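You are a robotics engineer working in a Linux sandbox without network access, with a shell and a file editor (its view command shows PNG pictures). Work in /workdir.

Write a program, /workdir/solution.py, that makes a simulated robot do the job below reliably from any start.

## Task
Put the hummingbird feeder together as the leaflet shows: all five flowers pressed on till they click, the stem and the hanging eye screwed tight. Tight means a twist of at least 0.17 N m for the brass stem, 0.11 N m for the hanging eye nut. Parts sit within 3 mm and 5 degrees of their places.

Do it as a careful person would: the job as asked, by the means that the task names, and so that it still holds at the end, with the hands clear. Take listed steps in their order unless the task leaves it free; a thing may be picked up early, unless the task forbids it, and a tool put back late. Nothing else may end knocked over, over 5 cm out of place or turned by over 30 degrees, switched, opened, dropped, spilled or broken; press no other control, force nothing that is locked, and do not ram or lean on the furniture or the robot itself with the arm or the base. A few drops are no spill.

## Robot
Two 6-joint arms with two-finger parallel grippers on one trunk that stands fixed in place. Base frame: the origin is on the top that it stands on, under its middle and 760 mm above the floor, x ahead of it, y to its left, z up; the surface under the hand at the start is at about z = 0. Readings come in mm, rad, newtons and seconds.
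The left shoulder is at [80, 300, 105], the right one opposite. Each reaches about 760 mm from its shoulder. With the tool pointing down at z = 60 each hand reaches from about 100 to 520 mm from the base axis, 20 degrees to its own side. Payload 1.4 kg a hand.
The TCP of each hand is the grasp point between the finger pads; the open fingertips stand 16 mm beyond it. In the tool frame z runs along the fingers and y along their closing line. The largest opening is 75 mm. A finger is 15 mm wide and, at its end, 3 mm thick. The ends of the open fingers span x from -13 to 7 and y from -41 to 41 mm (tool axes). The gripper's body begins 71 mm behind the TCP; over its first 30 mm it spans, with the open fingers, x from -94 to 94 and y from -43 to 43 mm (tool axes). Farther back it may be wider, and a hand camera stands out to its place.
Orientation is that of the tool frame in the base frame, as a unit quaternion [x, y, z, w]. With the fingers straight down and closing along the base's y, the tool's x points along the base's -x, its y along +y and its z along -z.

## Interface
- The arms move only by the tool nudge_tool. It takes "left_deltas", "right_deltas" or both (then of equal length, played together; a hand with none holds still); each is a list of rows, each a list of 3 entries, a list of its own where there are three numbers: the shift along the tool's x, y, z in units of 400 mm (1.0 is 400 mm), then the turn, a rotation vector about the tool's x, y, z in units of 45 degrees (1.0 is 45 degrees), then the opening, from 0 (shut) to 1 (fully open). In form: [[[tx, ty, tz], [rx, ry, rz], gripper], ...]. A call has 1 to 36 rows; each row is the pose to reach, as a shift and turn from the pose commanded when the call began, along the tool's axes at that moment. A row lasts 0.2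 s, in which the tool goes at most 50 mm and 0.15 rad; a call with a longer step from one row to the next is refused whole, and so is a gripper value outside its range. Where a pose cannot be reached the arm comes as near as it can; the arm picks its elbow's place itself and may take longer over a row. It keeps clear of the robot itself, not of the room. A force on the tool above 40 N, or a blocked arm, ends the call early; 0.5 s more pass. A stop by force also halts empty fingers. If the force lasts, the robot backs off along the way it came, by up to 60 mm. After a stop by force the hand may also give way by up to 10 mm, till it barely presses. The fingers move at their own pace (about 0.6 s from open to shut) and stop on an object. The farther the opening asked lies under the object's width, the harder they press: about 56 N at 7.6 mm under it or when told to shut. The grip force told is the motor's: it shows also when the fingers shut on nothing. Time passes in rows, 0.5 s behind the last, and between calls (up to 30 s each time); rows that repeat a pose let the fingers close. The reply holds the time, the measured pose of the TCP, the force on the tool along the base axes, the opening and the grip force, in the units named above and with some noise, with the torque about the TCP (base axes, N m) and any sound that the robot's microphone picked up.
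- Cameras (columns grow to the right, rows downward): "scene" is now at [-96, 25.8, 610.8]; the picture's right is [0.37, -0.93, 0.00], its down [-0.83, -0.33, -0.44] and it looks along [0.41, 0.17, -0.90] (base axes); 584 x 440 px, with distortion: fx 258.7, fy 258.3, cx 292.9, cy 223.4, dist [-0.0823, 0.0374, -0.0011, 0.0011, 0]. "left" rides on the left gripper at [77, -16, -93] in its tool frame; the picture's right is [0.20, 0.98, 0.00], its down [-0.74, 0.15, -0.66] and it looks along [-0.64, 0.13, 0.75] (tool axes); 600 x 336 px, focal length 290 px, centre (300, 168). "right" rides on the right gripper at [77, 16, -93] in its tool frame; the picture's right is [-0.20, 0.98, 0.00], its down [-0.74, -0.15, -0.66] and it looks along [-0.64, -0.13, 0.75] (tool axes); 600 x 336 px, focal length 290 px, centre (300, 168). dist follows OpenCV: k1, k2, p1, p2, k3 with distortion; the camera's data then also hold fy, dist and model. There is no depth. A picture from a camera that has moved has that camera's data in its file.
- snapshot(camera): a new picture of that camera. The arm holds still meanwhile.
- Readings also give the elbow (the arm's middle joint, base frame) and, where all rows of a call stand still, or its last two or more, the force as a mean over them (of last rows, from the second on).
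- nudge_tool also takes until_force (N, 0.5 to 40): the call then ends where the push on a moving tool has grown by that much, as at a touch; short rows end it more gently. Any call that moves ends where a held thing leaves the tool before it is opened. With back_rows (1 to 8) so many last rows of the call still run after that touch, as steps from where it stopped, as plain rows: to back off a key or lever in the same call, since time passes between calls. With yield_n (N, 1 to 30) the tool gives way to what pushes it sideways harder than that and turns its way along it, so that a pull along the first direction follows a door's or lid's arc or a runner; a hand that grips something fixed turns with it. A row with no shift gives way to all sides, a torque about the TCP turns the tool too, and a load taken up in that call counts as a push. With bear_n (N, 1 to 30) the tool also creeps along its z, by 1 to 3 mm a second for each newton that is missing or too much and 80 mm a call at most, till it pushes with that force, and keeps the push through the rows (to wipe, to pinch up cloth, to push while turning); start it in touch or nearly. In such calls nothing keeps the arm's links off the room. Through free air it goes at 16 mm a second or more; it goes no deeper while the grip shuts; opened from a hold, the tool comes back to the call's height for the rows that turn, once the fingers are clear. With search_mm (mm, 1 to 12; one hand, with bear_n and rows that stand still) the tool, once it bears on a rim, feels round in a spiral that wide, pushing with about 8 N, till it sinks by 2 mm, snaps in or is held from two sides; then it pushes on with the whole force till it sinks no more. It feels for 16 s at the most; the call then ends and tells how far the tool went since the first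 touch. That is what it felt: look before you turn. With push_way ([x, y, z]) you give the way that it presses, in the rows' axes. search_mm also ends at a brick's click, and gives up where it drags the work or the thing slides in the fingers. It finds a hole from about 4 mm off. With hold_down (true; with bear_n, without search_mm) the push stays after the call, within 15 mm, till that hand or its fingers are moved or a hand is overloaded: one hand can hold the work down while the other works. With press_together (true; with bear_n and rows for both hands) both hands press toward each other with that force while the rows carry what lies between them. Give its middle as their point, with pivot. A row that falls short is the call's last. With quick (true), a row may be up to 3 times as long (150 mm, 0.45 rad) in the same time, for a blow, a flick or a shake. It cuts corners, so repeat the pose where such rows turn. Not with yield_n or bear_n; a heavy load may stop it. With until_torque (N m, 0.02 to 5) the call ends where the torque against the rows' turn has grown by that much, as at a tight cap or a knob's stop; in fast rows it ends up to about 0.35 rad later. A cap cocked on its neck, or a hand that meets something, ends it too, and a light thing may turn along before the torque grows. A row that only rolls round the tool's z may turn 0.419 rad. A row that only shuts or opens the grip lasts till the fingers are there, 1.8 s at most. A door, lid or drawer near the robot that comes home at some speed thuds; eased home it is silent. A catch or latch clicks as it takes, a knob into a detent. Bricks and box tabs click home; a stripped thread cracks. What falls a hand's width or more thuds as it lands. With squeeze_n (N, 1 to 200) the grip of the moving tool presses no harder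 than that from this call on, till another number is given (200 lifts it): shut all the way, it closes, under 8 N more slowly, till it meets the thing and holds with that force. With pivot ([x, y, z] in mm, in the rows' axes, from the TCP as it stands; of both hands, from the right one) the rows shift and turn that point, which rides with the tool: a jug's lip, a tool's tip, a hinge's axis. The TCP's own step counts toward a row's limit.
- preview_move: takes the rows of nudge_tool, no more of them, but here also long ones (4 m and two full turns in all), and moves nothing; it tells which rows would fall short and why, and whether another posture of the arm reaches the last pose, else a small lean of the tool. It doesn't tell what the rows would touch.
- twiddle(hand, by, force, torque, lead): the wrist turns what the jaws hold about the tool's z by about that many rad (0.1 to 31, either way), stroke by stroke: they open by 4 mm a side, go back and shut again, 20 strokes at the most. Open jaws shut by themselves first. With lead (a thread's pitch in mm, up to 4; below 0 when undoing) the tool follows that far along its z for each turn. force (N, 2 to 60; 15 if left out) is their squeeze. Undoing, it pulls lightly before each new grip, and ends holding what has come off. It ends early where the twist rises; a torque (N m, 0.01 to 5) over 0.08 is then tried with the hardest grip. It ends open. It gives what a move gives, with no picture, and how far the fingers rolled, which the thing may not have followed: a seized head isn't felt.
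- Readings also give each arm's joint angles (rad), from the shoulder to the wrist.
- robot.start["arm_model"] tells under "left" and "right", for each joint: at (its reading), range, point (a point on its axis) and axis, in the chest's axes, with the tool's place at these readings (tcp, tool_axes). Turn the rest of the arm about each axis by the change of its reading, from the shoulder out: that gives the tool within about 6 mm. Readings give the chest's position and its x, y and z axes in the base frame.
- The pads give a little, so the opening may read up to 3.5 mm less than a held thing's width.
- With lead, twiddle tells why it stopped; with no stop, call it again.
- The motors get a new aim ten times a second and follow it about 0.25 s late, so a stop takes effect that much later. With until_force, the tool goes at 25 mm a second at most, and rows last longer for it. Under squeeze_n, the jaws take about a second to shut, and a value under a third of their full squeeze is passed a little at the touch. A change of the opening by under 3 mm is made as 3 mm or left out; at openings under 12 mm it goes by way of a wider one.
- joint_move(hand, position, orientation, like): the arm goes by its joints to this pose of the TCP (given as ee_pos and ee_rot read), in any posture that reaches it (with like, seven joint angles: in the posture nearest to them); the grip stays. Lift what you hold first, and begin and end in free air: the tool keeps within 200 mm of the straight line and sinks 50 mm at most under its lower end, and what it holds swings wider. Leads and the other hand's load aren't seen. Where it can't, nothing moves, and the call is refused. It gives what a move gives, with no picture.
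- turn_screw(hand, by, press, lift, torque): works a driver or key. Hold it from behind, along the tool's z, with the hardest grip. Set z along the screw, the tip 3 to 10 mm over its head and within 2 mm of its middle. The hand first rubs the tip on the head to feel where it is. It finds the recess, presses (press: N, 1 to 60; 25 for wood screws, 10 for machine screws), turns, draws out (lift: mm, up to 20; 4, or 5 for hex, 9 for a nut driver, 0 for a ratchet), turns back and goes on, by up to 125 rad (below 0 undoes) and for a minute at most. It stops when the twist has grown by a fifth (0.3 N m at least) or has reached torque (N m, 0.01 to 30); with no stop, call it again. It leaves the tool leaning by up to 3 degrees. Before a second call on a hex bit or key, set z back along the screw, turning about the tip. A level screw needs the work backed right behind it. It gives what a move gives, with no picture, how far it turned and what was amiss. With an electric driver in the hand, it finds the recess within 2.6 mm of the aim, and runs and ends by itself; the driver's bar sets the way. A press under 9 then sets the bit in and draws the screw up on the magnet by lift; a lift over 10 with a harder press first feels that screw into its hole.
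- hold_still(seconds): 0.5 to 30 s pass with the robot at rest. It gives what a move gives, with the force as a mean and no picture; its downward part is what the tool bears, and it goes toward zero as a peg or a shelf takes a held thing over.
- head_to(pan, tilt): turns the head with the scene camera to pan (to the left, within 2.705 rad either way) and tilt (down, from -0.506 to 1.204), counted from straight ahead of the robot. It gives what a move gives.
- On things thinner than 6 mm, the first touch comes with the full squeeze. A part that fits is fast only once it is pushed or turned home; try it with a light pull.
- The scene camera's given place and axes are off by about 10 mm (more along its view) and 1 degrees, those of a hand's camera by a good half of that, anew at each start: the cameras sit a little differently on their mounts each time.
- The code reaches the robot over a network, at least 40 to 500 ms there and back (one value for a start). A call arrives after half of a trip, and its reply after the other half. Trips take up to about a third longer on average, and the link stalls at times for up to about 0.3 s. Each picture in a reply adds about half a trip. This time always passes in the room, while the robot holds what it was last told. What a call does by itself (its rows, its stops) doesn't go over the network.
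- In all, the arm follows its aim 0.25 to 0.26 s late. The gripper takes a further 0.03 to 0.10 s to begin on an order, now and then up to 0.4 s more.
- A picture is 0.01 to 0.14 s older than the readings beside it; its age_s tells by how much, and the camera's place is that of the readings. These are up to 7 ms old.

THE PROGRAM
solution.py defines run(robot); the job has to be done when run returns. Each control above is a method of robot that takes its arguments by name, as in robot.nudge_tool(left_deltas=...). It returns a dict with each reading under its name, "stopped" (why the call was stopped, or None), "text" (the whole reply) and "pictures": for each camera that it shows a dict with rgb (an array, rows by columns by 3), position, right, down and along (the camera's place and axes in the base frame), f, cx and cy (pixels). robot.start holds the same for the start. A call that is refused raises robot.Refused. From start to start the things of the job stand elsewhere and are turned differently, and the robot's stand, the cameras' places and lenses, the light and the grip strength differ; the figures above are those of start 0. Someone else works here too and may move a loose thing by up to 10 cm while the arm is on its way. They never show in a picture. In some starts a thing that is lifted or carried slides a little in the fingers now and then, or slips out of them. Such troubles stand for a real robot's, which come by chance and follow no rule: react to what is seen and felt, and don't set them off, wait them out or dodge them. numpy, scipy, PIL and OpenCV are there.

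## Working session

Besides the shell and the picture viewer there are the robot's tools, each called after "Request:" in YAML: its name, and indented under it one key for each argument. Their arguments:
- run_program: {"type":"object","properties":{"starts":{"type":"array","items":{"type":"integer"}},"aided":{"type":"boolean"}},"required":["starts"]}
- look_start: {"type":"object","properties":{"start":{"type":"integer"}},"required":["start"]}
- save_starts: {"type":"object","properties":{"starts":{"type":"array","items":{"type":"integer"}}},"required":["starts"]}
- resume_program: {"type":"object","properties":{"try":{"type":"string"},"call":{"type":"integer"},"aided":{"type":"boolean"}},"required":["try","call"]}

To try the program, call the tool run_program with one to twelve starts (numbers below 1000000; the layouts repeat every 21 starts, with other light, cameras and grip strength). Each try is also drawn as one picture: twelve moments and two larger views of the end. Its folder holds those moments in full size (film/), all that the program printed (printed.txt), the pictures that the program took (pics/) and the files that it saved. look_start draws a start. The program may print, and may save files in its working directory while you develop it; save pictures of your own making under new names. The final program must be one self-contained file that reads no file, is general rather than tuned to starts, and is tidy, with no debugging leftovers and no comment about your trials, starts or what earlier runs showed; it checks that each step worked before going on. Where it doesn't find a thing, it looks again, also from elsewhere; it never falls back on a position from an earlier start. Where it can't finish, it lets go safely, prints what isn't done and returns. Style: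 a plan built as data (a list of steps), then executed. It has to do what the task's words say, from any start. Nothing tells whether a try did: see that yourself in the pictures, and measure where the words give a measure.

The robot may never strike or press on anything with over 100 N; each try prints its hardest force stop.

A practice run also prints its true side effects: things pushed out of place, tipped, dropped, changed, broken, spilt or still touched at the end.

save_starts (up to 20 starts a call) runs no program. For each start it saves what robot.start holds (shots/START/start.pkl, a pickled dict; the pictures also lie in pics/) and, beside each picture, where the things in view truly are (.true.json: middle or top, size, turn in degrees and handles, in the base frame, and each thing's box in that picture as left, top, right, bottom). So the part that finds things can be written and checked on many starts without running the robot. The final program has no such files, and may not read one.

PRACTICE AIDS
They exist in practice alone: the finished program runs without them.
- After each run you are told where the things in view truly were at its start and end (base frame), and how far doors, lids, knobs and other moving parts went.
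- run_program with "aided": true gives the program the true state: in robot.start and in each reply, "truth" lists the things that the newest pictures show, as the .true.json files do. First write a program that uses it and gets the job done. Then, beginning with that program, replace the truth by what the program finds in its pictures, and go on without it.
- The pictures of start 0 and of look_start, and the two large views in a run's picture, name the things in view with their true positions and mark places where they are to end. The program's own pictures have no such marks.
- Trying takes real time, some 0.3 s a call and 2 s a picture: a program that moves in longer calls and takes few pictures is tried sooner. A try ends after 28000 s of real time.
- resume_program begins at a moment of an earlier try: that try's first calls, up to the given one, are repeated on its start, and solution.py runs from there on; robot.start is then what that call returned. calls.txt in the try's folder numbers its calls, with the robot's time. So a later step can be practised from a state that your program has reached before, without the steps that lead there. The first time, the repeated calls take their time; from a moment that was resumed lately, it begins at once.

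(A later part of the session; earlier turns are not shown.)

```bash
cd /workdir; cat src/i_job.py
```

```text
# ---------------------------------------------------------------- the job

HOVER = 6.0
DITHER = np.r_[np.zeros((2, 3)), circle(2.5, 4)]
CIRCLING = (0, 4, 7, 10, 5)
SWIRL = [min(1, turn / 90, (810 - turn) / 90) * heading(turn) for turn in range(45, 811, 45)]
UPRIGHT_ENOUGH = {"stem": (0, 7), "nut": (0, 12, 20, 28), "flower": (0, 10, 18), "cup": (0, 15, 25, 32)}
ON_ITS_SIDE = (85, 92, 99)
TURNS = sorted(range(-105, 106, 15), key=abs)
# How far a twist reading must exceed the twist asked for, given the wrist's friction, and where turning stops.
TWIST_SURE, TWIST_AMPLE = 0.15, 0.22


class Job(Watch):
    """Builds the feeder."""

    # Fetching and putting down

    def places(self, lean, spots, turns=TURNS):
        """Tool poses that bring the held part down at a free spot with this lean."""
        gauge = Gauge(self.loose + self.feeder, self.held.width() + SLACK, self.held)
        for turn, spot in product(turns, spots):
            tool = self.carrying(spot, self.arm.outward(spot) + turn, lean)
            tool = shifted(tool, (spot[2] - foot(self.held.kind, tool @ self.held.pose)) * UP)
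            if gauge.fits(tool, 8) and self.reaches(tool, shifted(tool, 30 * UP)):
                yield tool

    def put_down(self, leans, spots, turns=TURNS):
        """Lowers the held part at the first lean and spot that will do. Gives it as it should come to rest."""
        tool = next((tool for lean in leans for tool in self.places(lean, spots, turns)), None)
        if tool is None:
            raise Trouble(f"there is no place to put the {self.held.kind}")
        self.travel(shifted(tool, 30 * UP))
        self.arm.move(shifted(tool, 6 * UP), step=6)
        self.arm.move(tool, step=2)
        kind, t, self.held = self.held.kind, tool @ self.held.pose, None
        lean = min(KINDS[kind].leans, key=lambda a: abs(a - lean_of(t)))
        resting = righted(t, lean) @ t
        return Thing(kind, shifted(resting, (foot(kind, t) - foot(kind, resting)) * UP), upturned=lean == 180)

    def upending(self, thing):
        """A grasp of a fallen part and the least lean at which it can then be put down, or None."""
        grasps = list(self.grasps(thing, (0, 12, -12, 20, -20, 26, -26, 31, -31, 35, -35)))
        self.loose.remove(thing)
        try:
            for lean, tool in product(ON_ITS_SIDE if thing.upturned else UPRIGHT_ENOUGH[thing.kind], grasps):
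                self.held = Thing(thing.kind, inverse(tool) @ thing.pose, thing.upturned)
                if next(self.places(lean + 2, self.spare_spots(thing.kind)), None) is not None:
                    return tool, lean
            return None
        finally:
            self.loose, self.held = self.loose + [thing], None

    def stand_up(self, thing):
        """Turns a fallen part toward upright on the table, or first lays it across the arm where that can be done."""
        tool, lean = self.upending(thing) or (next(self.grasps(thing, (0, 12, 24)), None), None)
        if tool is None:
            raise Trouble(f"the {thing.kind} lies where the hand cannot take it")
        leans, turns = ([lean_of(thing.pose)], (90, -90, 70, -70)) if lean is None else (lean + np.arange(7), TURNS)
        self.pick(thing, tool)
        self.sight_held(self.arm.look())
        self.loose.append(self.put_down(leans, self.spare_spots(thing.kind), turns))
        self.let_go(self.loose[-1])

    def fetch(self, kind, tilts):
        """Takes a part of this kind upright into the hand."""
        for _ in range(5):
            things = sorted((t for t in self.loose if t.kind == kind), key=lambda t: round(lean_of(t.pose) / 20))
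            if not things:
                raise Trouble(f"no {kind} is in sight")
            for thing in things:
                tool = next(self.grasps(thing, tilts), None) if lean_of(thing.pose) < 20 else None
                if tool is not None:
                    return self.pick(thing, tool)
            if lean_of(things[-1].pose) < 20:
                raise Trouble(f"the {kind} stands where the hand cannot take it")
            self.stand_up(things[-1])
        raise Trouble(f"the {kind} does not get upright")

    def stand_basin(self, step):
        """Brings the basin to where the arm has room to work on the feeder's top."""
        self.fetch(step.kind, (25, 30, 20))
        spots = sorted(WORK_SPOTS, key=lambda s: any(np.linalg.norm((t.core() - s)[:2]) < 145 for t in self.loose))
        self.add_to_feeder(self.put_down([0], spots))
        return self.feeder[0]

    # Setting parts on

    def seat(self, step, height):
        """The point of the feeder, in its own frame, where the step's part goes."""
        if step.kind != "flower":
            return height * UP
        return SPIGOTS[min(set(range(5)) - set(self.ports()))] + height * UP

    def over(self, step, height, azimuth):
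        return self.carrying(carry(self.feeder[0].pose, self.seat(step, height)), azimuth)

    def clear_height(self, step):
        """The height on the feeder at which the step's part passes over all of it."""
        return max(step.entry, max(t.top() for t in self.feeder) - self.feeder[0].pose[2, 3]) + HOVER

    def tilts_for(self, point):
        """The hand's tilts with which it can work at a point."""
        azimuth = self.arm.outward(point) + 30
        return [tilt for tilt in (12, 18, 25, 30) if self.reaches(holding(point, azimuth, tilt))] or [30]

    def sight_both(self, step):
        view = self.arm.look()
        self.sight_held(view)
        if not self.sight_feeder(view, self.seat(step, step.entry)):
            raise Trouble("the feeder is not where it was")

    def align(self, step, azimuth):
        """Brings the held part just over its seat, measuring both in the same pictures."""
        for _ in range(4):
            self.sight_both(step)
            goal = self.over(step, step.entry + HOVER, azimuth)
            if np.linalg.norm((goal - self.arm.where())[:3, 3]) < 3:
                return
            self.arm.move(shifted(goal, max(self.arm.where()[2, 3] - goal[2, 3], 0) * UP), goal, step=8, settle=True)

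    def align_cover(self, step, azimuth):
        """The cover hides the basin, so the two are measured side by side."""
        high = self.clear_height(step) + 2 * HOVER
        self.travel(shifted(self.over(step, high, azimuth), 115 * heading(azimuth + 90)), settle=True)
        self.sight_both(step)
        self.arm.move(self.over(step, high, azimuth), step=20)
        self.arm.move(self.over(step, step.entry + HOVER, azimuth), step=5, settle=True)
        self.sight_held(self.arm.look())

    def offset_from(self, step, height):
        """Where the held part's foot is from its seat at a height."""
        return (self.arm.where() @ self.held.pose)[:3, 3] - carry(self.feeder[0].pose, self.seat(step, height))

    def seated(self, step):
        """Whether the held part rests on its seat. The cover hides its own, so there the readings have to tell."""
        if step.kind != "cover":
            self.sight_both(step)
        miss = self.offset_from(step, step.rest)
        centred = step.kind == "cover" or np.linalg.norm(miss[:2]) < 4.5
        return centred and -4.5 < miss[2] < min(0.55 * (step.entry - step.rest), 5)

    def lower(self, step, azimuth, offset):
        """Lowers the held part gently, circling it wider and wider where it is held up. Tells whether it went on."""
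        start = self.arm.home_in(shifted(self.over(step, step.entry + 2, azimuth), offset))
        end = shifted(start, (step.rest - step.entry - 2) * UP)
        for radius in CIRCLING:
            if radius:
                middle = shifted(end, (self.offset_from(step, step.rest)[2] - 4) * UP)
                self.arm.move(*[shifted(middle, radius * way) for way in SWIRL], step=12, push=2)
            for _ in range(5):
                before = self.offset_from(step, step.rest)[2]
                self.arm.move(shifted(end, max(before - 10, -5) * UP), step=2, push=2)
                if not 4 < self.offset_from(step, step.rest)[2] < before - 5:
                    break
            if self.seated(step):
                return True
            if self.offset_from(step, step.rest)[2] < 0:
                break
        return False

    def set_on(self, step):
        """Fetches the step's part and leaves it, still gripped, loosely on its seat."""
        high = self.clear_height(step)
        point = carry(self.feeder[0].pose, self.seat(step, high + KINDS[step.kind].holds[0][0] + 5))
        self.fetch(step.kind, self.tilts_for(point))
        outward, turns = self.arm.outward(point), (50, 40, 30, 15) if step.pitch else ()
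        azimuth = outward + next((a for a in turns if self.reaches(self.over(step, high + 3, outward + a))), 0)
        if step.kind != "cover":
            self.travel(self.over(step, high, azimuth), settle=True)
        for offset in DITHER:
            (self.align_cover if step.kind == "cover" else self.align)(step, azimuth)
            if self.lower(step, azimuth, spin(UP, azimuth) @ offset):
                break
            self.arm.move(self.over(step, step.entry + HOVER, azimuth), step=4, settle=True)
        else:
            raise Trouble(f"the {step.kind} does not go on")
        yaw = pose(spin(UP, bearing((self.arm.where() @ self.held.pose)[:3, 0])))
        if step.kind == "cover":
            self.feeder[0].pose = shifted(yaw, self.feeder[0].pose[:3, 3])
        thing, self.held = Thing(step.kind, shifted(yaw, carry(self.feeder[0].pose, self.seat(step, step.seat)))), None
        self.add_to_feeder(thing)
        return thing

    def take_hold(self, thing):
        """Comes down on a part of the feeder and grips it."""
        if self.look_at_feeder(thing) is None:
            raise Trouble("the feeder is not where it was")
        tool = holding(thing.grip(), self.arm.outward(thing.grip()), self.tilts_for(thing.grip() + 20 * UP)[0])
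        heights = [shifted(tool, share * (self.headroom(thing, tool) + 7) * UP) for share in (1, 0.7, 0.4)]
        self.arm.opening, self.arm.clicked = thing.width() + SLACK, False
        self.travel(next(filter(self.reaches, heights), tool))
        self.arm.move(tool, step=5)
        self.close_on(thing)

    # The ways to make a part fast

    def rest(self, thing, step):
        """Parts that only lie on their seats need nothing more."""

    def clip(self, thing, step):
        """Presses harder and harder till the part clicks.

        One that is seen on its spigot and takes a second full press without a click is on already.
        """
        thing.work += 1
        for newtons in range(8, 34, 4):
            if not self.arm.clicked:
                self.arm.press(newtons)
        if not self.arm.clicked and thing.work < 2:
            raise Trouble(f"the {thing.kind} does not click")

    def screw(self, thing, step):
        """Turns a part down stroke by stroke till the twist rises, then tightens it."""
        axis, tilt = thing.grip(), 180 - lean_of(self.arm.where())
        first, last = (self.farthest_turn(axis + 3 * UP, tilt, sense) for sense in (1, -1))
        needed, limit = 360 * (step.rest - step.seat) / step.pitch, 0.12
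        enough = max(thing.work, needed) + 0.6 * needed
        while thing.work < enough:
            tool = self.arm.pose_at(self.arm.aim)
            pace = {"step": 20, "until_torque": limit} if thing.work > 0.8 * needed else {}
            stopped = self.arm.move(*arc(tool, last, axis), push=5 if thing.work < 300 else 9, release=True, **pace)
            stiff = stopped or self.arm.twist() > 0.2
            thing.work += clockwise(tool, azimuth_of(self.arm.where()))
            self.regrip(thing, holding(axis, first, tilt))
            if stiff and self.tighten(thing, step):
                return
            limit += 0.04 * stopped
        raise Trouble(f"the {thing.kind} does not get tight")

    def farthest_turn(self, point, tilt, sense):
        """The last azimuth, going to one side, at which the hand can hold a point."""
        azimuths = self.arm.outward(point) + sense * np.arange(0, 121, 5)
        within = takewhile(lambda a: self.reaches(holding(point, a, tilt), leeway=0.1), azimuths[1:])
        return [azimuths[0], *within][-1]

    def regrip(self, thing, tool):
        """Opens, turns back about the part and grips it again."""
        self.arm.grip(thing.width() + SLACK)
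        self.arm.move(*arc(tool, azimuth_of(self.arm.where()), thing.grip())[::-1], tool, step=60, quick=True)
        self.close_on(thing)

    def tighten(self, thing, step):
        """Turns on by small steps with the hardest grip, holding the feeder down. Tells if the twist was there."""
        self.arm.grip(0, squeeze_n=200)
        self.arm.press(14)
        tool, excess = self.arm.pose_at(self.arm.aim), []
        for angle in range(3, 46, 3):
            self.arm.move(turned(tool, UP, -angle, thing.grip()), push=14)
            excess.append(self.arm.twist() - step.twist)
            if excess[-1] > TWIST_AMPLE or angle > 18 and excess[-1] < 0:
                break
        self.arm.move(turned(tool, UP, 4 - angle, thing.grip()), push=14)
        return excess[-1] > TWIST_AMPLE or np.mean(excess[-3:]) > TWIST_SURE

    # Running the plan

    def steps_left(self):
        """The steps of the plan whose parts are not yet fast on the feeder."""
        done = census(thing for thing in self.feeder if thing.fast)
        return [step for i, step in enumerate(PLAN) if census(PLAN[:i + 1])[step.kind] > done[step.kind]]

    def do(self, step):
        """Does what is left of a step and checks the result."""
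        thing = next((t for t in self.feeder if t.kind == step.kind and not t.fast), None)
        if thing:
            self.take_hold(thing)
        else:
            thing = step.bring(self, step)
        step.finish(self, thing, step)
        thing.fast = True
        self.let_go(thing)
        self.inspect()

    def free_hand(self):
        """Puts down what the hand still holds, opens it and rises."""
        self.arm.press(0)
        if self.held and self.arm.width() > self.held.width() - 6:
            self.rise(max(30, self.skyline() + MARGIN - foot(self.held.kind, self.arm.where() @ self.held.pose)))
            leans = [0, lean_of(pose(hand_rotation(0, 0)) @ self.held.pose)]
            self.loose.append(self.put_down(leans, self.spare_spots(self.held.kind)))
        self.held = None
        self.arm.grip(self.arm.width() + SLACK)
        self.rise(60)

    def take_stock(self):
        """Frees the hand and finds out anew where everything is. A bare basin counts as a loose part."""
        self.free_hand()
        views = self.find_feeder() if len(self.feeder) > 1 else []
        if views:
            self.inspect()
        elif len(self.feeder) > 2:
            raise Trouble("the feeder is not found")
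        else:
            self.feeder = []
        self.survey(views)
        self.in_doubt = False

    def withdraw(self):
        """Leaves the hand open, high above the table and away from the feeder."""
        try:
            self.free_hand()
            self.travel(pose(hand_rotation(0, 10), [280, 300, 200]))
        except (Trouble, self.arm.robot.Refused) as trouble:
            print(f"Trouble while withdrawing the hand: {trouble}")
        self.arm.grip(FULL_OPENING)


def clockwise(tool, azimuth):
    """How far a tool has to turn clockwise to face along an azimuth."""
    return (azimuth_of(tool) - azimuth + 20) % 360 - 20


def arc(tool, azimuth, axis):
    """Poses that turn a tool clockwise about an upright axis till it faces along an azimuth."""
    sweep = clockwise(tool, azimuth)
    return [turned(tool, UP, -a, axis) for a in np.linspace(0, sweep, int(abs(sweep) / 15) + 2)[1:]]


@dataclass
class Step:
    """A part, how it is brought to its place and how it is made fast there.

    Heights are those of its foot on the feeder: where it meets its seat, where it rests loosely and
    where it ends. The twist is the least that counts as tight, in N m.
    """
    text: str
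    kind: str
    bring: object
    finish: object
    entry: float = 0.0
    rest: float = 0.0
    seat: float = 0.0
    pitch: float = 0.0
    twist: float = 0.0


PLAN = [
    Step("stand the basin within reach", "basin", Job.stand_basin, Job.rest),
    Step("lay the cover on the basin", "cover", Job.set_on, Job.rest, entry=61, rest=COVER_FOOT, seat=COVER_FOOT),
    *[Step(f"press flower {n} on till it clicks", "flower", Job.set_on, Job.clip,
           entry=48.5, rest=41, seat=FLOWER_FOOT) for n in range(1, 6)],
    Step("screw the brass stem tight", "stem", Job.set_on, Job.screw,
         entry=69, rest=65, seat=58, pitch=1.25, twist=0.17),
    Step("slide the ant moat cup onto the stem", "cup", Job.set_on, Job.rest, entry=156, rest=117.5, seat=117.5),
    Step("screw the hanging eye tight", "nut", Job.set_on, Job.screw,
         entry=156, rest=152, seat=145.7, pitch=1.0, twist=0.11),
]
PATIENCE = 9


def execute(job):
    """Works through the plan, taking stock after each trouble, till it is done or makes no headway."""
    fewest_left = len(PLAN)
    while (job.in_doubt or job.steps_left()) and job.setbacks < PATIENCE:
        try:
            if job.in_doubt:
                job.take_stock()
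            else:
                job.do(job.steps_left()[0])
                if len(job.steps_left()) < fewest_left:
                    fewest_left, job.setbacks = len(job.steps_left()), 0
        except (Trouble, job.arm.robot.Refused) as trouble:
            print(f"Trouble: {trouble}")
            job.in_doubt, job.setbacks = True, job.setbacks + 1


def run(robot):
    job = Job(robot)
    execute(job)
    job.withdraw()
    if job.steps_left():
        print("Not done: " + "; ".join(step.text for step in job.steps_left()))
    else:
        print("The feeder is put together" + (", but the last check failed." if job.in_doubt else "."))
```

```bash
cd /workdir; cat src/h_watch.py src/f_find.py
```

```text
# ---------------------------------------------------------------- keeping track of the feeder and the parts

# Where the hand looks at the table from: the TCP, the azimuth, the tilt and the lean.
SURVEY = [((230, 320, 150), -60, 20, 10), ((290, 430, 150), -80, -10, 10), ((260, 380, 150), 80, 5, -20),
          ((260, 410, 150), 150, -10, 0), ((290, 370, 150), 90, 20, -20), ((340, 220, 150), 70, -5, -10),
          ((270, 120, 150), 20, -5, -10), ((270, -50, 160), 30, 5, -20), ((190, -100, 160), -70, 20, 0),
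          ((230, 30, 150), -60, 10, 0), ((230, 180, 150), -70, 0, 10), ((310, 160, 150), -130, -10, 10),
          ((250, -40, 150), -110, 20, 0), ((250, -60, 150), -140, 5, 10)]
WORK_SPOTS = np.array([[190, -25, 0], [185, -50, 0], [180, -75, 0], [175, -100, 0]], float)
COVER_FOOT, COVER_TOP, FLOWER_FOOT = 28.0, 39.5, 40.0
SPIGOTS = circle(SPIGOT_RING, 5)
STUD, ROD_END = lathe((58, 3.7), (69, 3.7)), lathe((145, 2.8), (155.6, 2.8))


class Watch(Bench):
    """Finds things and looks the feeder over. The feeder's parts are listed from the basin upward."""

    def __init__(self, robot):
        super().__init__(robot)
        self.calibrated, self.tours, self.cover_spot = False, 0, None

    def tour(self):
        """Pictures of the whole table, from other places each time."""
        shift = 22 * heading(137 * self.tours) * bool(self.tours)
        self.tours += 1
        self.arm.opening, views = FULL_OPENING, []
        gauge = self.gauge()
        for position, *angles in SURVEY:
            q = self.arm.joints_for(pose(hand_rotation(*angles), position + shift))
            raised = [] if q is None else [q - lift * SHOULDER for lift in LIFTS[:6]]
            q = next((q for q in raised if gauge.room(self.arm.pose_at(q), TALLEST_LOOSE) > MARGIN + 8), None)
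            if q is not None:
                self.travel(q, TALLEST_LOOSE, settle=not self.calibrated)
                views.append(self.arm.look())
        return views

    def survey(self, views):
        """Finds the loose parts anew, looking again while some are missing. It adds to the views given."""
        wanted = Counter({name: kind.count for name, kind in KINDS.items()}) - census(self.feeder)
        for _ in range(3 if wanted else 0):
            views = views[-16:] + self.tour()
            self.calibrated = self.calibrated or calibrate(self.arm, views) >= 12
            for floors in ((3,), (3, 22, COVER_TOP)) if self.calibrated else ():
                self.loose = find(views, wanted, self.feeder, floors)
                if census(self.loose) == wanted:
                    return self.ground()
        return self.ground()

    def ground(self):
        """Notes where the parts were first seen, and sets those near the table's height on it or on the tray."""
        small = np.array([thing.core() for thing in self.loose if thing.kind not in ("basin", "cover")])
        if self.tray is None and len(small):
            self.tray = (small.min(0) + small.max(0)) / 2
        for thing in self.loose:
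            height = foot(thing.kind, thing.pose)
            if height < 11:
                on_tray = self.tray is not None and np.abs(thing.core() - self.tray)[:2].max() < TRAY_HALF
                thing.pose = shifted(thing.pose, (TRAY_FLOOR * on_tray - height) * UP)
            if thing.kind == "cover" and self.cover_spot is None:
                self.cover_spot = thing.pose[:3, 3] * [1, 1, 0]

    def spare_spots(self, kind):
        """Where a part may be put aside: in the tray if it is small, where the cover lay, or where the work is."""
        spots = [] if self.cover_spot is None else [self.cover_spot, *(self.cover_spot + circle(55, 6))]
        if self.tray is not None and kind not in ("basin", "cover"):
            grid = [np.r_[self.tray[:2] + offset, TRAY_FLOOR] for offset in product((0, -45, 45), repeat=2)]
            return grid + spots
        return spots + list(WORK_SPOTS)

    def shift_feeder(self, motion):
        for thing in self.feeder:
            thing.pose = motion @ thing.pose

    def add_to_feeder(self, thing):
        self.feeder = sorted(self.feeder + [thing], key=lambda t: t.pose[2, 3])

    def feeder_shape(self):
        if len(self.feeder) == 1:
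            return SHAPES["basin"]
        stub = {"cover": STUD, "flower": STUD, "cup": ROD_END}.get(self.feeder[-1].kind)
        layers = [] if stub is None else [("yellow", [stub])]
        for colour, things in groupby(self.feeder[:0:-1], lambda t: t.kind != "flower" and KINDS[t.kind].colour):
            layers.append((colour, [piece for t in things for piece in t.pieces(inverse(self.feeder[0].pose))]))
        return Shape(layers, 72, {"dot": SPIGOTS + (COVER_FOOT + SPIGOT_Z) * UP,
                                  "eye": SPIGOTS + (FLOWER_FOOT + EYE_Z) * UP})

    def ports(self):
        """The flowers on the feeder, by the numbers of their spigots."""
        frame = inverse(self.feeder[0].pose)
        return {round(bearing(carry(frame, t.core())) / 72) % 5: t for t in self.feeder if t.kind == "flower"}

    def sight_feeder(self, view, point):
        """Measures where a point of the feeder is as seen from here. Tells whether the feeder was seen."""
        shape, before = self.feeder_shape(), self.feeder[0].pose
        screens = self.held.pieces(view.tool()) if self.held else []
        t, _ = slide([view], shape, before, 14, screens=screens)
        spread = [3, 3, 3, 0.15, 0.15, 5] if shape.period else [3, 3, 0 if self.held else 2, 0, 0, 0]
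        found = fit(view, shape, t, spread, point, screens=screens)
        if found.support < 0.4 or abs(found.pose[2, 3]) > 10:
            return False
        upright = righted(found.pose) @ found.pose
        upright = shifted(upright, carry(found.pose, point) - carry(upright, point))
        taken = self.ports()
        turn = max(range(5), key=lambda k: sum(((i + k) % 5 in taken) == (sort == "eye") for sort, i in found.marks))
        self.shift_feeder(upright @ pose(spin(UP, -72 * turn)) @ inverse(before))
        return True

    def find_feeder(self):
        """Looks for the cover's red disc round its last place. Gives the pictures, or none if it is not found."""
        cover, views = self.feeder[1], []
        last = cover.core()
        for turns in ((0, 45), (-45, 0), (70, -70), (25, -25)):
            outward = self.arm.outward(cover.core())
            views += [self.look_at(cover.core(), outward + turn, 20, 330, berth=90) for turn in turns]
            near = [lump for lump in lumps(views, ["red", "yellow"], last[2]) if np.linalg.norm(lump[0] - last) < 170]
            middle, radius = max(near, key=lambda lump: lump[1], default=(last, 0))
            if radius > 45:
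                self.shift_feeder(pose(position=(middle - cover.core()) * [1, 1, 0]))
            if any(self.sight_feeder(view, COVER_TOP * UP) for view in views[::-1]):
                return views
        return []

    def look_at_feeder(self, thing, turn=0):
        """Takes a picture of a part of the feeder and gives it, if it shows the feeder."""
        middle = thing.points().mean(0)
        view = self.look_at(middle, self.arm.outward(middle) + turn, 12, 190)
        return view if self.sight_feeder(view, carry(inverse(self.feeder[0].pose), middle)) else None

    def checklist(self):
        """What is looked for on the feeder: its topmost part and a flower on each spigot."""
        top, ports = [t for t in self.feeder if t.kind != "flower"][-1], self.ports()
        spots = SPIGOTS + FLOWER_FOOT * UP if len(self.feeder) > 1 else []
        return [top] + [ports.get(i) or Thing("flower", self.feeder[0].pose @ pose(position=spot), work=1)
                        for i, spot in enumerate(spots)]

    def at_its_height(self, view, thing):
        if thing in self.feeder[:2]:
            return True
        shape = SHAPES[thing.kind]
        turns = [thing.pose @ pose(spin(UP, turn)) for turn in (range(0, 180, 20) if shape.period else [0])]
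        found = max((fit(view, shape, t, [0.1, 0.1, 2, 0, 0, 20 * bool(shape.period)]) for t in turns),
                    key=lambda f: f.support)
        return found.support > 0.4 and abs(found.pose[2, 3] - thing.pose[2, 3]) < 3

    def inspect(self):
        """Looks the feeder over. What two pictures show to be otherwise than thought is noted as a trouble."""
        doubts, seated, misses = dict.fromkeys(range(len(self.checklist())), 0), False, 0
        for turn in (0, 50, -50, 20, 80, -80, -20):
            unsettled = [i for i, doubt in doubts.items() if 0 <= doubt < 2] or [0] * (not seated and doubts[0] < 0)
            if not unsettled or misses == 2:
                break
            view = self.look_at_feeder(self.checklist()[unsettled[0]], turn)
            if view is None:
                misses += 1
                continue
            seated = seated or self.at_its_height(view, self.checklist()[0])
            for i, thing in enumerate(self.checklist()):
                there = thing in self.feeder[:2] or presence(view, thing, [t for t in self.feeder if t is not thing])
                if there is not None:
                    doubts[i] += -1 if there == (thing in self.feeder) else 1
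        if misses == 2:
            raise Trouble("the feeder is not where it was")
        things, remarks = self.checklist(), []
        for thing in (things[i] for i, doubt in doubts.items() if doubt > 0):
            remarks.append(f"a {thing.kind} is {'missing' if thing in self.feeder else 'on unexpectedly'}")
            (self.feeder.remove if thing in self.feeder else self.add_to_feeder)(thing)
        if not seated and things[0] in self.feeder:
            things[0].fast = False
            remarks.append(f"the {things[0].kind} is not seen at its height")
        if remarks:
            raise Trouble(", ".join(remarks))
# ---------------------------------------------------------------- finding the parts

@dataclass
class Kind:
    """A part: the colour, height and radius of its bulk, the leans it can rest at, and how it is held.

    A hold is a height on the part and its width there; a second one is for the part upside down.
    The sway is how many degrees of tilt in the fingers its outline can be trusted to show.
    """
    count: int
    colour: str
    core: float
    radius: float
    leans: tuple
    holds: tuple
    squeeze: float
    sway: float = 1.5


KINDS = {
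    "basin": Kind(1, "red", core=14, radius=11.5, leans=(0,), holds=((27, 23.4),), squeeze=30),
    "cover": Kind(1, "red", core=8, radius=79, leans=(0,), holds=((22, 28.6),), squeeze=30),
    "flower": Kind(5, "yellow", core=10, radius=13, leans=(0, 66, 180), holds=((15.3, 31), (3, 20.5)), squeeze=30),
    "stem": Kind(1, "yellow", core=8, radius=11, leans=(0, 92), holds=((57.5, 21),), squeeze=200),
    "cup": Kind(1, "red", core=14, radius=20, leans=(0, 90, 180), holds=((19, 44.8), (12, 44.8)), squeeze=15),
    "nut": Kind(1, "yellow", core=7, radius=11, leans=(0, 90), holds=((9, 22.8),), squeeze=30, sway=0),
}
ZONE = np.stack(np.meshgrid(np.arange(20, 500, 2.0), np.arange(-260, 560, 2.0), [0.0], indexing="ij"), -1)[:, :, 0]
PLAIN = 0.5


@dataclass(eq=False)
class Thing:
    """A part at a pose. Its work counts the presses or degrees that went into making it fast."""
    kind: str
    pose: np.ndarray
    upturned: bool = False
    fast: bool = False
    work: float = 0.0

    def points(self):
        return carry(self.pose, cloud(self.kind))

    def pieces(self, frame=np.eye(4)):
        return SHAPES[self.kind].pieces(frame @ self.pose)

    def top(self):
        return self.points()[:, 2].max()

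    def core(self):
        return carry(self.pose, KINDS[self.kind].core * UP)

    def grip(self):
        return carry(self.pose, KINDS[self.kind].holds[self.upturned][0] * UP)

    def width(self):
        return KINDS[self.kind].holds[self.upturned][1]


def lying(t):
    return 20 < lean_of(t) < 160


def faces(piece):
    return np.unique(ConvexHull(piece).equations.round(4), axis=0)


def outside(planes, points):
    """How far points lie outside a convex piece, at least."""
    return (points @ planes[:, :3].T + planes[:, 3]).max(-1)


@lru_cache
def cloud(kind):
    """Points that fill a part."""
    points = [circle(74, 96) + 28 * UP, np.zeros((1, 3))] if kind == "basin" else []
    for piece in SHAPES[kind].pieces():
        steps = [np.linspace(a, b, int((b - a) / 5) + 3) for a, b in zip(piece.min(0), piece.max(0))]
        grid = np.stack(np.meshgrid(*steps), -1).reshape(-1, 3)
        points += [piece, grid[outside(faces(piece), grid) < 0.01]]
    return np.concatenate(points)


def foot(kind, t):
    """The height of a part's lowest point."""
    return carry(t, cloud(kind))[:, 2].min()


@lru_cache
def rests(kind, lean):
    """The poses in which a part rests on the table with this lean, its core over the origin."""
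    period, poses = SHAPES[kind].period, []
    for roll in np.arange(4) * period / 4 if period else [0]:
        t = pose(spin([0, 1, 0], lean) @ spin(UP, roll))
        t = shifted(t, -Thing(kind, t).core() * [1, 1, 0] - foot(kind, t) * UP)
        poses += [pose(spin(UP, turn)) @ t for turn in (range(0, 360, 5) if 0 < lean < 180 else [0])]
    return np.array(poses)


def lumps(views, colours, z):
    """Middles and radii of the places at height z that have one of the colours from wherever they are seen."""
    cells, hits, misses = ZONE + z * UP, 0, 0
    for view in views:
        camera = view.camera()
        pixels = camera.project(cells)
        seen = view.sees(pixels) & (np.linalg.norm(cells - camera.position, axis=-1) < 480)
        hits = hits + (seen & covered(sum(view.solid[colour] for colour in colours), pixels))
        misses = misses + (seen & ~covered(view.solid["red"] | view.solid["yellow"], pixels))
    depth = blur(2 * ndi.distance_transform_edt(ndi.binary_fill_holes((hits >= 2) & (hits > 1.4 * misses))), 0.8)
    peaks = (depth == ndi.maximum_filter(depth, 13)) & (depth > 3)
    return list(zip(cells[peaks], depth[peaks]))


def facing(views, point, count=4):
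    """The nearest views that show a point."""
    showing = [v for v in views if v.sees(v.camera().project(point + circle(12, 6))).all()]
    return sorted(showing, key=lambda v: np.linalg.norm(v.camera().position - point))[:count]


def guesses(views, kind, place):
    """For each way to rest, the pose near a place that best matches the views, with its score."""
    points = cloud(kind)[np.random.default_rng(0).permutation(len(cloud(kind)))[:100]]
    offsets = np.r_[np.zeros((1, 3)), circle(2.5, 6), circle(5, 12)]
    images = [(np.minimum(view.tint[KINDS[kind].colour], 0.55), view.camera()) for view in views]
    for lean in KINDS[kind].leans:
        poses = pose(position=place) @ rests(kind, lean)
        spots = points @ poses[:, :3, :3].transpose(0, 2, 1) + poses[:, None, :3, 3]
        tint = np.array([sum(nearest(image, camera.project(spots + offset)) for image, camera in images)
                         for offset in offsets]).sum(2)
        likely, axis = [], 2 if 0 < lean < 180 else 0
        for t in poses[np.argsort(-tint.max(0))]:
            if len(likely) < 6 and all(t[:3, axis] @ other[:3, axis] < 0.975 for other in likely):
                likely.append(t)
        t, score = max((slide(views, SHAPES[kind], t, 8 + KINDS[kind].radius / 6) for t in likely), key=lambda s: s[1])
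        yield score, kind, t


def refine(view, kind, t, reach):
    """Fits a part that rests at a known height, within a reach of where it is thought to be."""
    shape = SHAPES[kind]
    t, _ = slide([view], shape, t, reach)
    spread = [5, 5, 0, 0, 0, 20 if shape.period or lying(t) else 0]
    return fit(view, shape, t, spread, KINDS[kind].core * UP)


def locate(views, kind, t):
    """Fits a part in each view and takes its place from where the lines of sight meet."""
    fits = sorted(((refine(view, kind, t, 4), view) for view in views), key=lambda pair: -pair[0].support)
    best, matrix, vector = fits[0][0], np.zeros((3, 3)), np.zeros(3)
    for found, view in fits:
        core = Thing(kind, found.pose).core()
        sight = core - view.camera().position
        weight = found.support ** 4 / (sight @ sight) * (1.001 * np.eye(3) - np.outer(unit(sight), unit(sight)))
        matrix, vector = matrix + weight, vector + weight @ core
    if not fits[1][0].support:
        return Fit(t)
    t = shifted(best.pose, np.linalg.solve(matrix, vector) - Thing(kind, best.pose).core())
    return Fit(t, (best.support + fits[1][0].support) / 2)


def find(views, wanted, known=(), floors=(3,)):
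    """Parts that rest at about one of the floors' heights, at most as many of each kind as wanted."""
    fits = []
    for colour, floor in product(("red", "yellow"), floors):
        for middle, radius in lumps(views, [colour], floor + 11):
            near = facing(views, middle)
            kinds = [k for k in +wanted if KINDS[k].colour == colour and 0.3 < radius / KINDS[k].radius < 2]
            found = [g for k in kinds if len(near) > 1 for g in guesses(near, k, middle - 11 * UP) if g[0] > 0]
            for _, kind, t in sorted(found, key=lambda g: -g[0])[:3]:
                fits.append((kind, locate(near, kind, t), floor))
    things = []
    for kind, found, floor in sorted(fits, key=lambda f: 0.1 * (lean_of(f[1].pose) > 160) - f[1].support):
        thing = Thing(kind, found.pose, upturned=bool(lean_of(found.pose) > 160))
        apart = all(np.linalg.norm(t.points() - thing.core(), axis=1).min() > 7 for t in [*known, *things])
        level = -12 < foot(kind, found.pose) - floor < 12
        if found.support > PLAIN and apart and level and census(things)[kind] < wanted[kind]:
            things.append(thing)
    return things


def census(things):
    return Counter(thing.kind for thing in things)


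def presence(view, thing, others):
    """Whether a part's colour fills its place; None if too much of that place is hidden."""
    colour, camera = KINDS[thing.kind].colour, view.camera()
    screens = [piece for other in others if KINDS[other.kind].colour == colour or other.top() > thing.top() + 5
               for piece in other.pieces()]
    own = paint(thing.pieces(), camera) > 0
    free = own & (paint(screens, camera) == 0) & ~view.hidden
    pixels = camera.project(thing.points())
    if free.sum() * (np.abs(pixels - CENTRE) < CENTRE).all(1).mean() <= 0.3 * own.sum():
        return None
    return bool(view.solid[colour][free].mean() > 0.5)
```

```bash
cd /workdir; cat src/e_shapes.py; cat tools/devrun.py tools/harness.py tools/brief.sh tools/ed.py; cat /tmp/l.py
```

```text
# ---------------------------------------------------------------- the parts' shapes

def lathe(*rings):
    """A convex turned piece from (height, radius) pairs."""
    return np.concatenate([circle(r, 72 if r > 40 else 24) + h * UP for h, r in rings])


def hoop(height, radius, wire):
    """An upright ring in the plane y = 0, as short convex pieces."""
    ball = np.r_[circle(wire, 8), circle(wire, 8)[:, [0, 2, 1]], circle(wire, 8)[:, [2, 0, 1]]]
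    nodes = circle(radius, 12)[:, [0, 2, 1]] + height * UP
    return [np.r_[ball + a, ball + b] for a, b in zip(nodes, np.roll(nodes, 1, 0))]


@dataclass
class Shape:
    """Layers of one colour each, the foremost first, the angle at which it repeats, and its round marks.

    A layer without a colour only hides what is behind it.
    """
    layers: list
    period: float = 0.0
    marks: dict = field(default_factory=dict)

    def pieces(self, t=np.eye(4)):
        return [carry(t, piece) for _, pieces in self.layers for piece in pieces]


SHAPES = {
    "basin": Shape([("yellow", [lathe((37, 3.9), (68.5, 3.9), (69, 3.4))]),
                    ("red", [lathe((5, 11.63), (36.5, 11.63))])]),
    "cover": Shape([("red", [lathe((0, 79.2), (8.1, 79.2), (11.5, 76.3)), lathe((11, 14.3), (30, 14.3))])],
                   72, {"dot": circle(SPIGOT_RING, 5) + SPIGOT_Z * UP}),
    "flower": Shape([("yellow", [lathe((0, 10.5), (14, 10.5))]
                      + [lathe((13.2, 6.75), (16.5, 6.75)) + p for p in circle(9.95, 6)])],
                    60, {"eye": EYE_Z * UP[None]}),
    "stem": Shape([("yellow", [lathe((0, 12.5), (14.2, 12.5), (19.6, 5.6)), lathe((19, 4.95), (52, 4.95)),
                               lathe((51.6, 4.95), (56.3, 11), (59.5, 11)),
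                               lathe((59, 2.85), (97.3, 2.85), (97.6, 2.5))])]),
    "cup": Shape([("red", [lathe((0, 17.75), (6.1, 21.6), (7.5, 22.6), (24.2, 22.8)), lathe((20, 7.5), (27.5, 7.5))])]),
    "nut": Shape([("yellow", [lathe((0, 12.1), (11.1, 12.1), (16, 3))] + hoop(27, 11.1, 1.95))], 180),
}


# ---------------------------------------------------------------- fitting shapes to pictures

def outline(view, camera, shape, t, screens=()):
    """For each layer: its colour, the visible points of its outline and their inward normals."""
    front, layers = paint(screens, camera), []
    for colour, pieces in shape.layers:
        pieces = [carry(t, piece) for piece in pieces]
        points, normals = [], []
        for piece in pieces:
            pixels = camera.project(piece)
            hull = cv2.convexHull(pixels.astype(np.float32), returnPoints=False)[:, 0]
            hull = np.r_[hull, hull[0]]
            sides = np.diff(pixels[hull], axis=0)
            length = np.r_[0, np.cumsum(np.linalg.norm(sides, axis=1))]
            at = np.arange(0.5, length[-1], max(2.0, length[-1] / 160))
            points.append(np.stack([np.interp(at, length, piece[hull, i]) for i in range(3)], 1))
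            normals.append(unit(sides[np.searchsorted(length, at) - 1, ::-1]) * [-1, 1])
        points, normals = np.concatenate(points), np.concatenate(normals)
        pixels = camera.project(points)
        keep = ~covered(front, pixels + 2 * normals) & view.sees(pixels - normals) & view.sees(pixels + normals)
        front = paint(pieces, camera, front)
        keep &= ~covered(front, pixels - 2 * normals)
        layers.append((colour, points[keep], normals[keep]))
    return [layer for layer in layers if layer[0]]


def colour_edges(view, colour, pixels, normals, reach):
    """Where the colour sets in along each normal, and whether it does so clearly."""
    t = np.arange(-reach - 3, reach + 3.01, 0.5)
    line = pixels[:, None] + normals[:, None] * t[None, :, None]
    rgb, tint = np.stack([sample(channel, line) for channel in view.channels], -1), sample(view.tint[colour], line)
    rise = tint[:, 7:-1] - tint[:, 1:-7]
    best = (np.linalg.norm(rgb[:, 5:-3] - rgb[:, 3:-5], axis=2) * np.clip(rise / 0.45, 0, 1) ** 2).argmax(1)
    i, k = np.arange(len(pixels)), np.clip(best, 2, rise.shape[1] - 3)
    around = rgb[i[:, None], k[:, None] + np.arange(9)]
    steps = np.einsum("ntc,nc->nt", np.diff(around, axis=1), unit(around[:, -1] - around[:, 0]))
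    weight = np.maximum(steps, 0) ** 3 + 1e-9
    at = t[k] + weight @ np.arange(0.25, 4, 0.5) / weight.sum(1)
    return pixels + normals * at[:, None], (np.abs(best - k) < 2) & (rise[i, k] > 0.1) & (tint[i, k + 7] > 0.3)


def slide(views, shape, guess, reach, ways=np.eye(3)[:2], screens=()):
    """Shifts a shape to where its colours are most plainly inside its outline; gives that and a score."""
    steps = np.linspace(-reach, reach, 2 * int(min(reach / 1.3, 12)) + 1)
    grid = np.stack(np.meshgrid(steps, steps), -1).reshape(-1, 2) @ ways
    score = -1e-3 * np.linalg.norm(grid, axis=1)
    for view in views:
        camera = view.camera()
        for colour, points, normals in outline(view, camera, shape, guess, screens):
            pixels = camera.project(points[::2] + grid[:, None])
            inner, outer = (nearest(view.tint[colour], pixels + gap * normals[::2]) for gap in (2, -2))
            score = score + (np.clip(inner - outer, -0.1, 0.3) - 0.1).sum(1)
    return shifted(guess, grid[score.argmax()]), score.max()


def sight_marks(view, shape, t, screens):
    """The shape's marks that are in sight, as (sort, index, pixel), and its turn that matches them."""
    camera, seen, turn = view.camera(), [], 0.0
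    front = paint(screens, camera)
    for sort, marks in shape.marks.items() if lean_of(t) < 20 else ():
        z = carry(t, marks)[:, 2].mean()
        pixels = camera.project(dark_dots(view, z)[0] if sort == "dot" else flower_eyes(view, z))
        for pixel in pixels[~covered(front, pixels)]:
            eye, ray = carry(inverse(t), camera.position), camera.rays(pixel) @ t[:3, :3]
            place = eye + ray * (marks[0, 2] - eye[2]) / ray[2]
            if abs(np.linalg.norm(place[:2]) - np.linalg.norm(marks[0, :2])) < 4:
                seen.append((sort, place, pixel))
    if seen and "dot" in shape.marks:
        phases = np.array([5 * bearing(place) for _, place, _ in seen])
        turn = wrap(phases[(np.abs(wrap(phases - phases[:, None])) < 25).sum(1).argmax()]) / 5
    gaps = [np.linalg.norm(shape.marks[sort] - spin(UP, -turn) @ place, axis=1) for sort, place, _ in seen]
    return [(sort, gap.argmin(), pixel) for (sort, _, pixel), gap in zip(seen, gaps) if gap.min() < 5], turn


@dataclass
class Fit:
    """A pose, the share of the outline that has an edge there, and the marks seen as (sort, index)."""
    pose: np.ndarray
    support: float = 0.0
    marks: tuple = ()


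def fit(view, shape, t, spread, pivot=np.zeros(3), axes=np.eye(3), screens=()):
    """Moves a shape till its outline lies on the view's colour edges and its marks on those seen.

    The spread tells how far its pivot may be off along and about the axes (0: not at all).
    """
    spread, camera, marks = np.array(spread, float), view.camera(), []
    free, pivot = np.nonzero(spread)[0], carry(t, pivot)

    def placed(x):
        full = np.zeros(6)
        full[free] = x
        return shifted(turned(t, axes @ full[3:], 1, pivot), axes @ full[:3])

    def residuals(x):
        miss = camera.project(carry(placed(x), found[:, :3])) - found[:, 3:5]
        return np.r_[(miss * found[:, 5:]).sum(1), x / spread[free]]

    x = np.zeros(len(free))
    for stage, reach in enumerate((4, 3, 2, 2)):
        if stage == 2:
            marks, turn = sight_marks(view, shape, placed(x), screens)
            t = t @ pose(spin(UP, turn))
        found, total = [], 0
        for colour, points, normals in outline(view, camera, shape, placed(x), screens):
            edges, good = colour_edges(view, colour, camera.project(points), normals, reach)
            found.append(np.c_[carry(inverse(placed(x)), points), edges, normals][good])
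            total += len(points)
        count = sum(map(len, found))
        if count < 12:
            return Fit(t)
        found = np.concatenate(found + [[np.r_[shape.marks[sort][index], pixel, way] for way in np.eye(2)] * 12
                                        for sort, index, pixel in marks])
        x, r = solve(residuals, x, 0.3 * reach, 5)
    return Fit(placed(x), (np.abs(r[:count]) < 1.2).sum() / total, tuple(mark[:2] for mark in marks))


"""runs the sources with logging; solution.py in development only imports this"""
import sys; sys.path.insert(0,'/workdir/tools')
from harness import *
F=build(); globals().update({k:v for k,v in F.__dict__.items() if not k.startswith('__')})
class D: views=[]; R=None; job=None; t0=0; stack=[]; out=None; stop=None
class Enough(Exception): pass
def log(*a):
    print(f'[{D.R.n}]',*a,file=D.out,flush=True)
def tr(v,*names):
    return ' '.join(f"{t['name'].split()[-1]}{[int(a) for a in t['centre']]}t{t['tilt']}y{t['yaw']:.0f}" for n in names for t in (getattr(v,'truth',None) or []) if t['name'].endswith('port' if n=='flower' else n))
def wrapm(cls,name,after=None,before=None):
    f=getattr(cls,name)
    def g(self,*a,**k):
        D.stack.append(name); pre=before(self,*a,**k) if before else None
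        try: r=f(self,*a,**k)
        except (Trouble,D.R.Refused) as e:
            if not getattr(e,'seen',0): e.seen=1; log('TROUBLE',e,'in','>'.join(D.stack),'|',extra(D.R.last)); print(D.R.n,'>'.join(D.stack))
            raise
        finally: D.stack.pop()
        if after: after(self,r,pre,*a,**k)
        return r
    setattr(cls,name,g)
    for s in PLAN:
        if s.finish is f: s.finish=g
        if s.bring is f: s.bring=g
    return g
def onlook(arm,v,pre):
    v.truth=D.R.last.get('truth'); v.n=D.R.n; v.tag='>'.join(D.stack); v.fits=[]; v.error=arm.error.copy(); D.views.append(v)
    for old in D.views[-45:-44]:
        for k in ('ratio','tint','channels','mask','solid','hidden'): old.__dict__.pop(k,None)
wrapm(Arm,'look',onlook)
_fit=F.fit
def fit2(view,shape,t,*a,**k):
    r=_fit(view,shape,t,*a,**k)
    if 'survey' not in D.stack or 'sight_feeder' in D.stack:
        name=next((n for n,s in SHAPES.items() if s is shape),'feeder')
        view.fits.append(dict(name=name,shape=shape if name=='feeder' else None,t=t,a=a,k=k,pose=r.pose,support=r.support,why=D.stack[-1]))
        if D.stack[-1]!='at_its_height' or r.support>0.4:
            log('  fit',D.stack[-1],name,'s%.2f'%r.support,r.pose[:3,3].round(1),'lean %.1f yaw %.0f'%(lean_of(r.pose),bearing(r.pose[:3,0])),'marks',''.join(s[0]+str(i) for s,i in r.marks),'|',tr(view,'basin' if name=='feeder' else name) if name!='flower' else '')
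    return r
F.fit=fit2
_pres=F.presence
def pres(view,thing,others):
    r=_pres(view,thing,others); D.pres.append(thing.kind[0]+{None:'?',True:'+',False:'-'}[r]); return r
F.presence=pres; D.pres=[]
_cal=F.calibrate
def cal(arm,views):
    r=_cal(arm,views); log('calibrated',r,arm.error); return r
F.calibrate=cal
def onsend(arm,r,pre,rows,**k):
    e=extra(arm.reply)
    if e and ('heard' in e.lower() or 'sound' in e.lower() or arm.reply['stopped']): log('   text',e[:200])
wrapm(Arm,'send',onsend)
def onhome(arm,r,pre,goal): log('  home miss',(arm.where()-goal)[:3,3],'bias',(r-goal)[:2,3],'calls',D.R.n-pre)
wrapm(Arm,'home_in',onhome,lambda s,g:D.R.n)
def things(j): return '; '.join(f'{t.kind}{t.pose[:3,3].round().astype(int).tolist()}l{lean_of(t.pose):.0f}' for t in j.loose)
wrapm(Job,'survey',lambda j,r,p,k:log('survey',things(j),'real %.0f'%(time.time()-D.t0)))
def onpick(j,r,p,thing,tool): log('picked',thing.kind,'az %.0f'%wrap(azimuth_of(tool)-j.arm.outward(tool[:3,3])),'tilt %.0f'%(180-lean_of(tool)),'w',j.arm.width(),'grip',j.held.grip().round(1))
wrapm(Job,'pick',onpick)
wrapm(Job,'sight_held',lambda j,r,p,v:log('  held grip',j.held.grip().round(1),'axis',j.held.pose[:3,2].round(3)))
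def onlower(j,r,p,step,az,off):
    log('lower',step.kind,'ON' if r else 'MISS','from rest',spin(UP,-az)@j.offset_from(step,step.rest),'dither',(spin(UP,-az)@off)[:2],'F',j.arm.reply['left_ft_force'])
wrapm(Job,'lower')
wrapm(Job,'seated',lambda j,r,p,step:log('seated',step.kind,r,'from rest',j.offset_from(step,step.rest),'F',j.arm.reply['left_ft_force']))
wrapm(Job,'regrip',lambda j,r,p,th,tool:log('  regrip w',j.arm.width(),'miss',(j.arm.where()-tool)[:3,3].round(1),'before: twist %.2f az %.0f work %.0f'%p),lambda j,th,tool:(j.arm.twist(),wrap(azimuth_of(j.arm.where())-j.arm.outward(th.grip())),th.work))
_tw=Arm.twist
def tw(arm):
    r=_tw(arm)
    if D.stack and D.stack[-1]=='tighten': log('  twist %.2f'%r,'M',arm.reply['left_moment'][2],'az %.1f'%azimuth_of(arm.where()))
    return r
Arm.twist=tw
wrapm(Job,'tighten',lambda j,r,p,*a:log('tighten',r))
for n in ('travel','look_at','stand_up','fetch','align','align_cover','set_on','stand_basin','take_hold','sight_feeder','free_hand','let_go','close_on','at_its_height','look_at_feeder','take_stock','withdraw','tour'): wrapm(Job,n)
wrapm(Job,'find_feeder',lambda j,r,p:log('find_feeder',len(r),j.feeder[0].pose[:3,3]))
wrapm(Job,'put_down',lambda j,r,p,*a:log('put_down',r.kind,r.pose[:3,3],'lean %.0f'%lean_of(r.pose),'tilt %.0f'%(180-lean_of(j.arm.where()))))
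wrapm(Job,'inspect',lambda j,r,p:log('inspect',''.join(D.pres),'views',len(D.views)-p),lambda j:D.pres.clear() or len(D.views))
wrapm(Job,'upending',lambda j,r,p,t:log('upending',None if r is None else (r[1],r[0][:3,2])))
for n in ('clip','screw'): wrapm(Job,n,lambda j,r,p,th,st:log('fast',th.kind,'push',j.arm.push,'F',j.arm.reply['left_ft_force']))
def ondo(j,r,p,step):
    log('DONE',step.text,'t',j.arm.reply['time'],'real %.0f'%(time.time()-D.t0),tr(D.views[-1],step.kind,'basin'))
    n=len(PLAN)-len(j.steps_left()); dump(f'job{n}.ck',(j,D.R.n))
    if D.stop and n>=D.stop: raise Enough
wrapm(Job,'do',ondo)
def save_all():
    for v in D.views:
        for k in ('ratio','tint','channels','mask','solid','hidden'): v.__dict__.pop(k,None)
    dump('views.pkl',D.views); dump('log.pkl',D.R.log)
def run(robot,resume=None,patience=4,stop=None):
    D.R=Logged(robot); D.t0=time.time(); D.out=open('dev.txt','w'); F.PATIENCE=patience; D.stop=stop
    try:
        if resume is None: F.run(D.R)
        else:
            job,D.R.n=get(resume[0],f'job{resume[2]}.ck',resume[1]); job.arm.robot=D.R
            execute(job); job.withdraw(); print('left',[s.text for s in job.steps_left()])
    except Enough: pass
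    finally: save_all(); print('real %.0f s'%(time.time()-D.t0))
"""dev harness: logging robot + loader of the concatenated sources"""
import sys,glob,pickle,types,time,traceback,numpy as np
np.set_printoptions(suppress=True,linewidth=200,precision=2)
def source(upto='z'):
    return '\n\n\n'.join(open(f).read().strip() for f in sorted(glob.glob('/workdir/src/[a-z]_*.py')) if f.split('/')[-1][0]<=upto)+'\n'
def build():
    m=types.ModuleType('feeder'); sys.modules['feeder']=m
    for f in sorted(glob.glob('/workdir/src/[a-z]_*.py')): exec(compile(open(f).read(),f,'exec'),m.__dict__)
    return m
KEYS=('time:','left_','right_','chest','head pan','left joints allow','right joints allow','truth')
def extra(r): return ' | '.join(l for l in r['text'].split('\n') if l.strip() and not l.startswith(KEYS))[:500]
class Logged:
    def __init__(s,robot): s._r=robot; s.start=robot.start; s.Refused=robot.Refused; s.log=[]; s.n=0; s.last=robot.start
    def __getstate__(s): return {'n':s.n}
    def __getattr__(s,name):
        if name.startswith('_'): raise AttributeError(name)
        def call(**kw):
            s.n+=1
            r=getattr(s._r,name)(**kw); s.last=r
            s.log.append(dict(n=s.n,name=name,kw=kw,r={k:v for k,v in r.items() if k!='pictures'})); return r
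        return call
def dump(name,obj): pickle.dump(obj,open(name,'wb'))
def get(run,name,start='*'): return pickle.load(open(glob.glob(f'/workdir/runs/{run:03d}_start{start}/{name}')[0],'rb'))
#!/bin/sh
# usage: brief.sh run [start]
for d in /workdir/runs/$(printf %03d $1)_start${2:-*}; do echo "== $d"; grep -v "  fit \|held grip\|home miss\|heard: snap\|  regrip\|^\[[0-9]*\] inspect.* views 1$\|\] picked flower\|\] fast flower" $d/dev.txt | sed 's/port\[.*//; s/stops so far: [^|]*|//' | cut -c1-${W:-125}; done
def sub(f,a,b):
    import glob
    f=glob.glob('/workdir/src/'+f+'*')[0]
    s=open(f).read(); assert s.count(a)==1,(f,a,s.count(a)); open(f,'w').write(s.replace(a,b))
import sys; sys.path.insert(0,'/workdir/tools')
from harness import *
run,start,a,b=map(int,sys.argv[1:5])
for e in get(run,'log.pkl',start):
    if a<=e['n']<=b:
        r=e['r']; kw={k:v for k,v in e['kw'].items() if k!='left_deltas'}; rows=e['kw'].get('left_deltas')
        print(e['n'],e['name'][:5],kw or '',(len(rows),(np.array(rows[-1][0])*400).round(1),round(rows[-1][2]*75,1)) if rows else '',*( (r['time'],r['left_ee_pos'],'F',r['left_ft_force'],'w',r['left_opening'],r['left_grip_force']) if 'left_ee_pos' in r else ()),extra(r)[:int(sys.argv[5]) if len(sys.argv)>5 else 100])
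```

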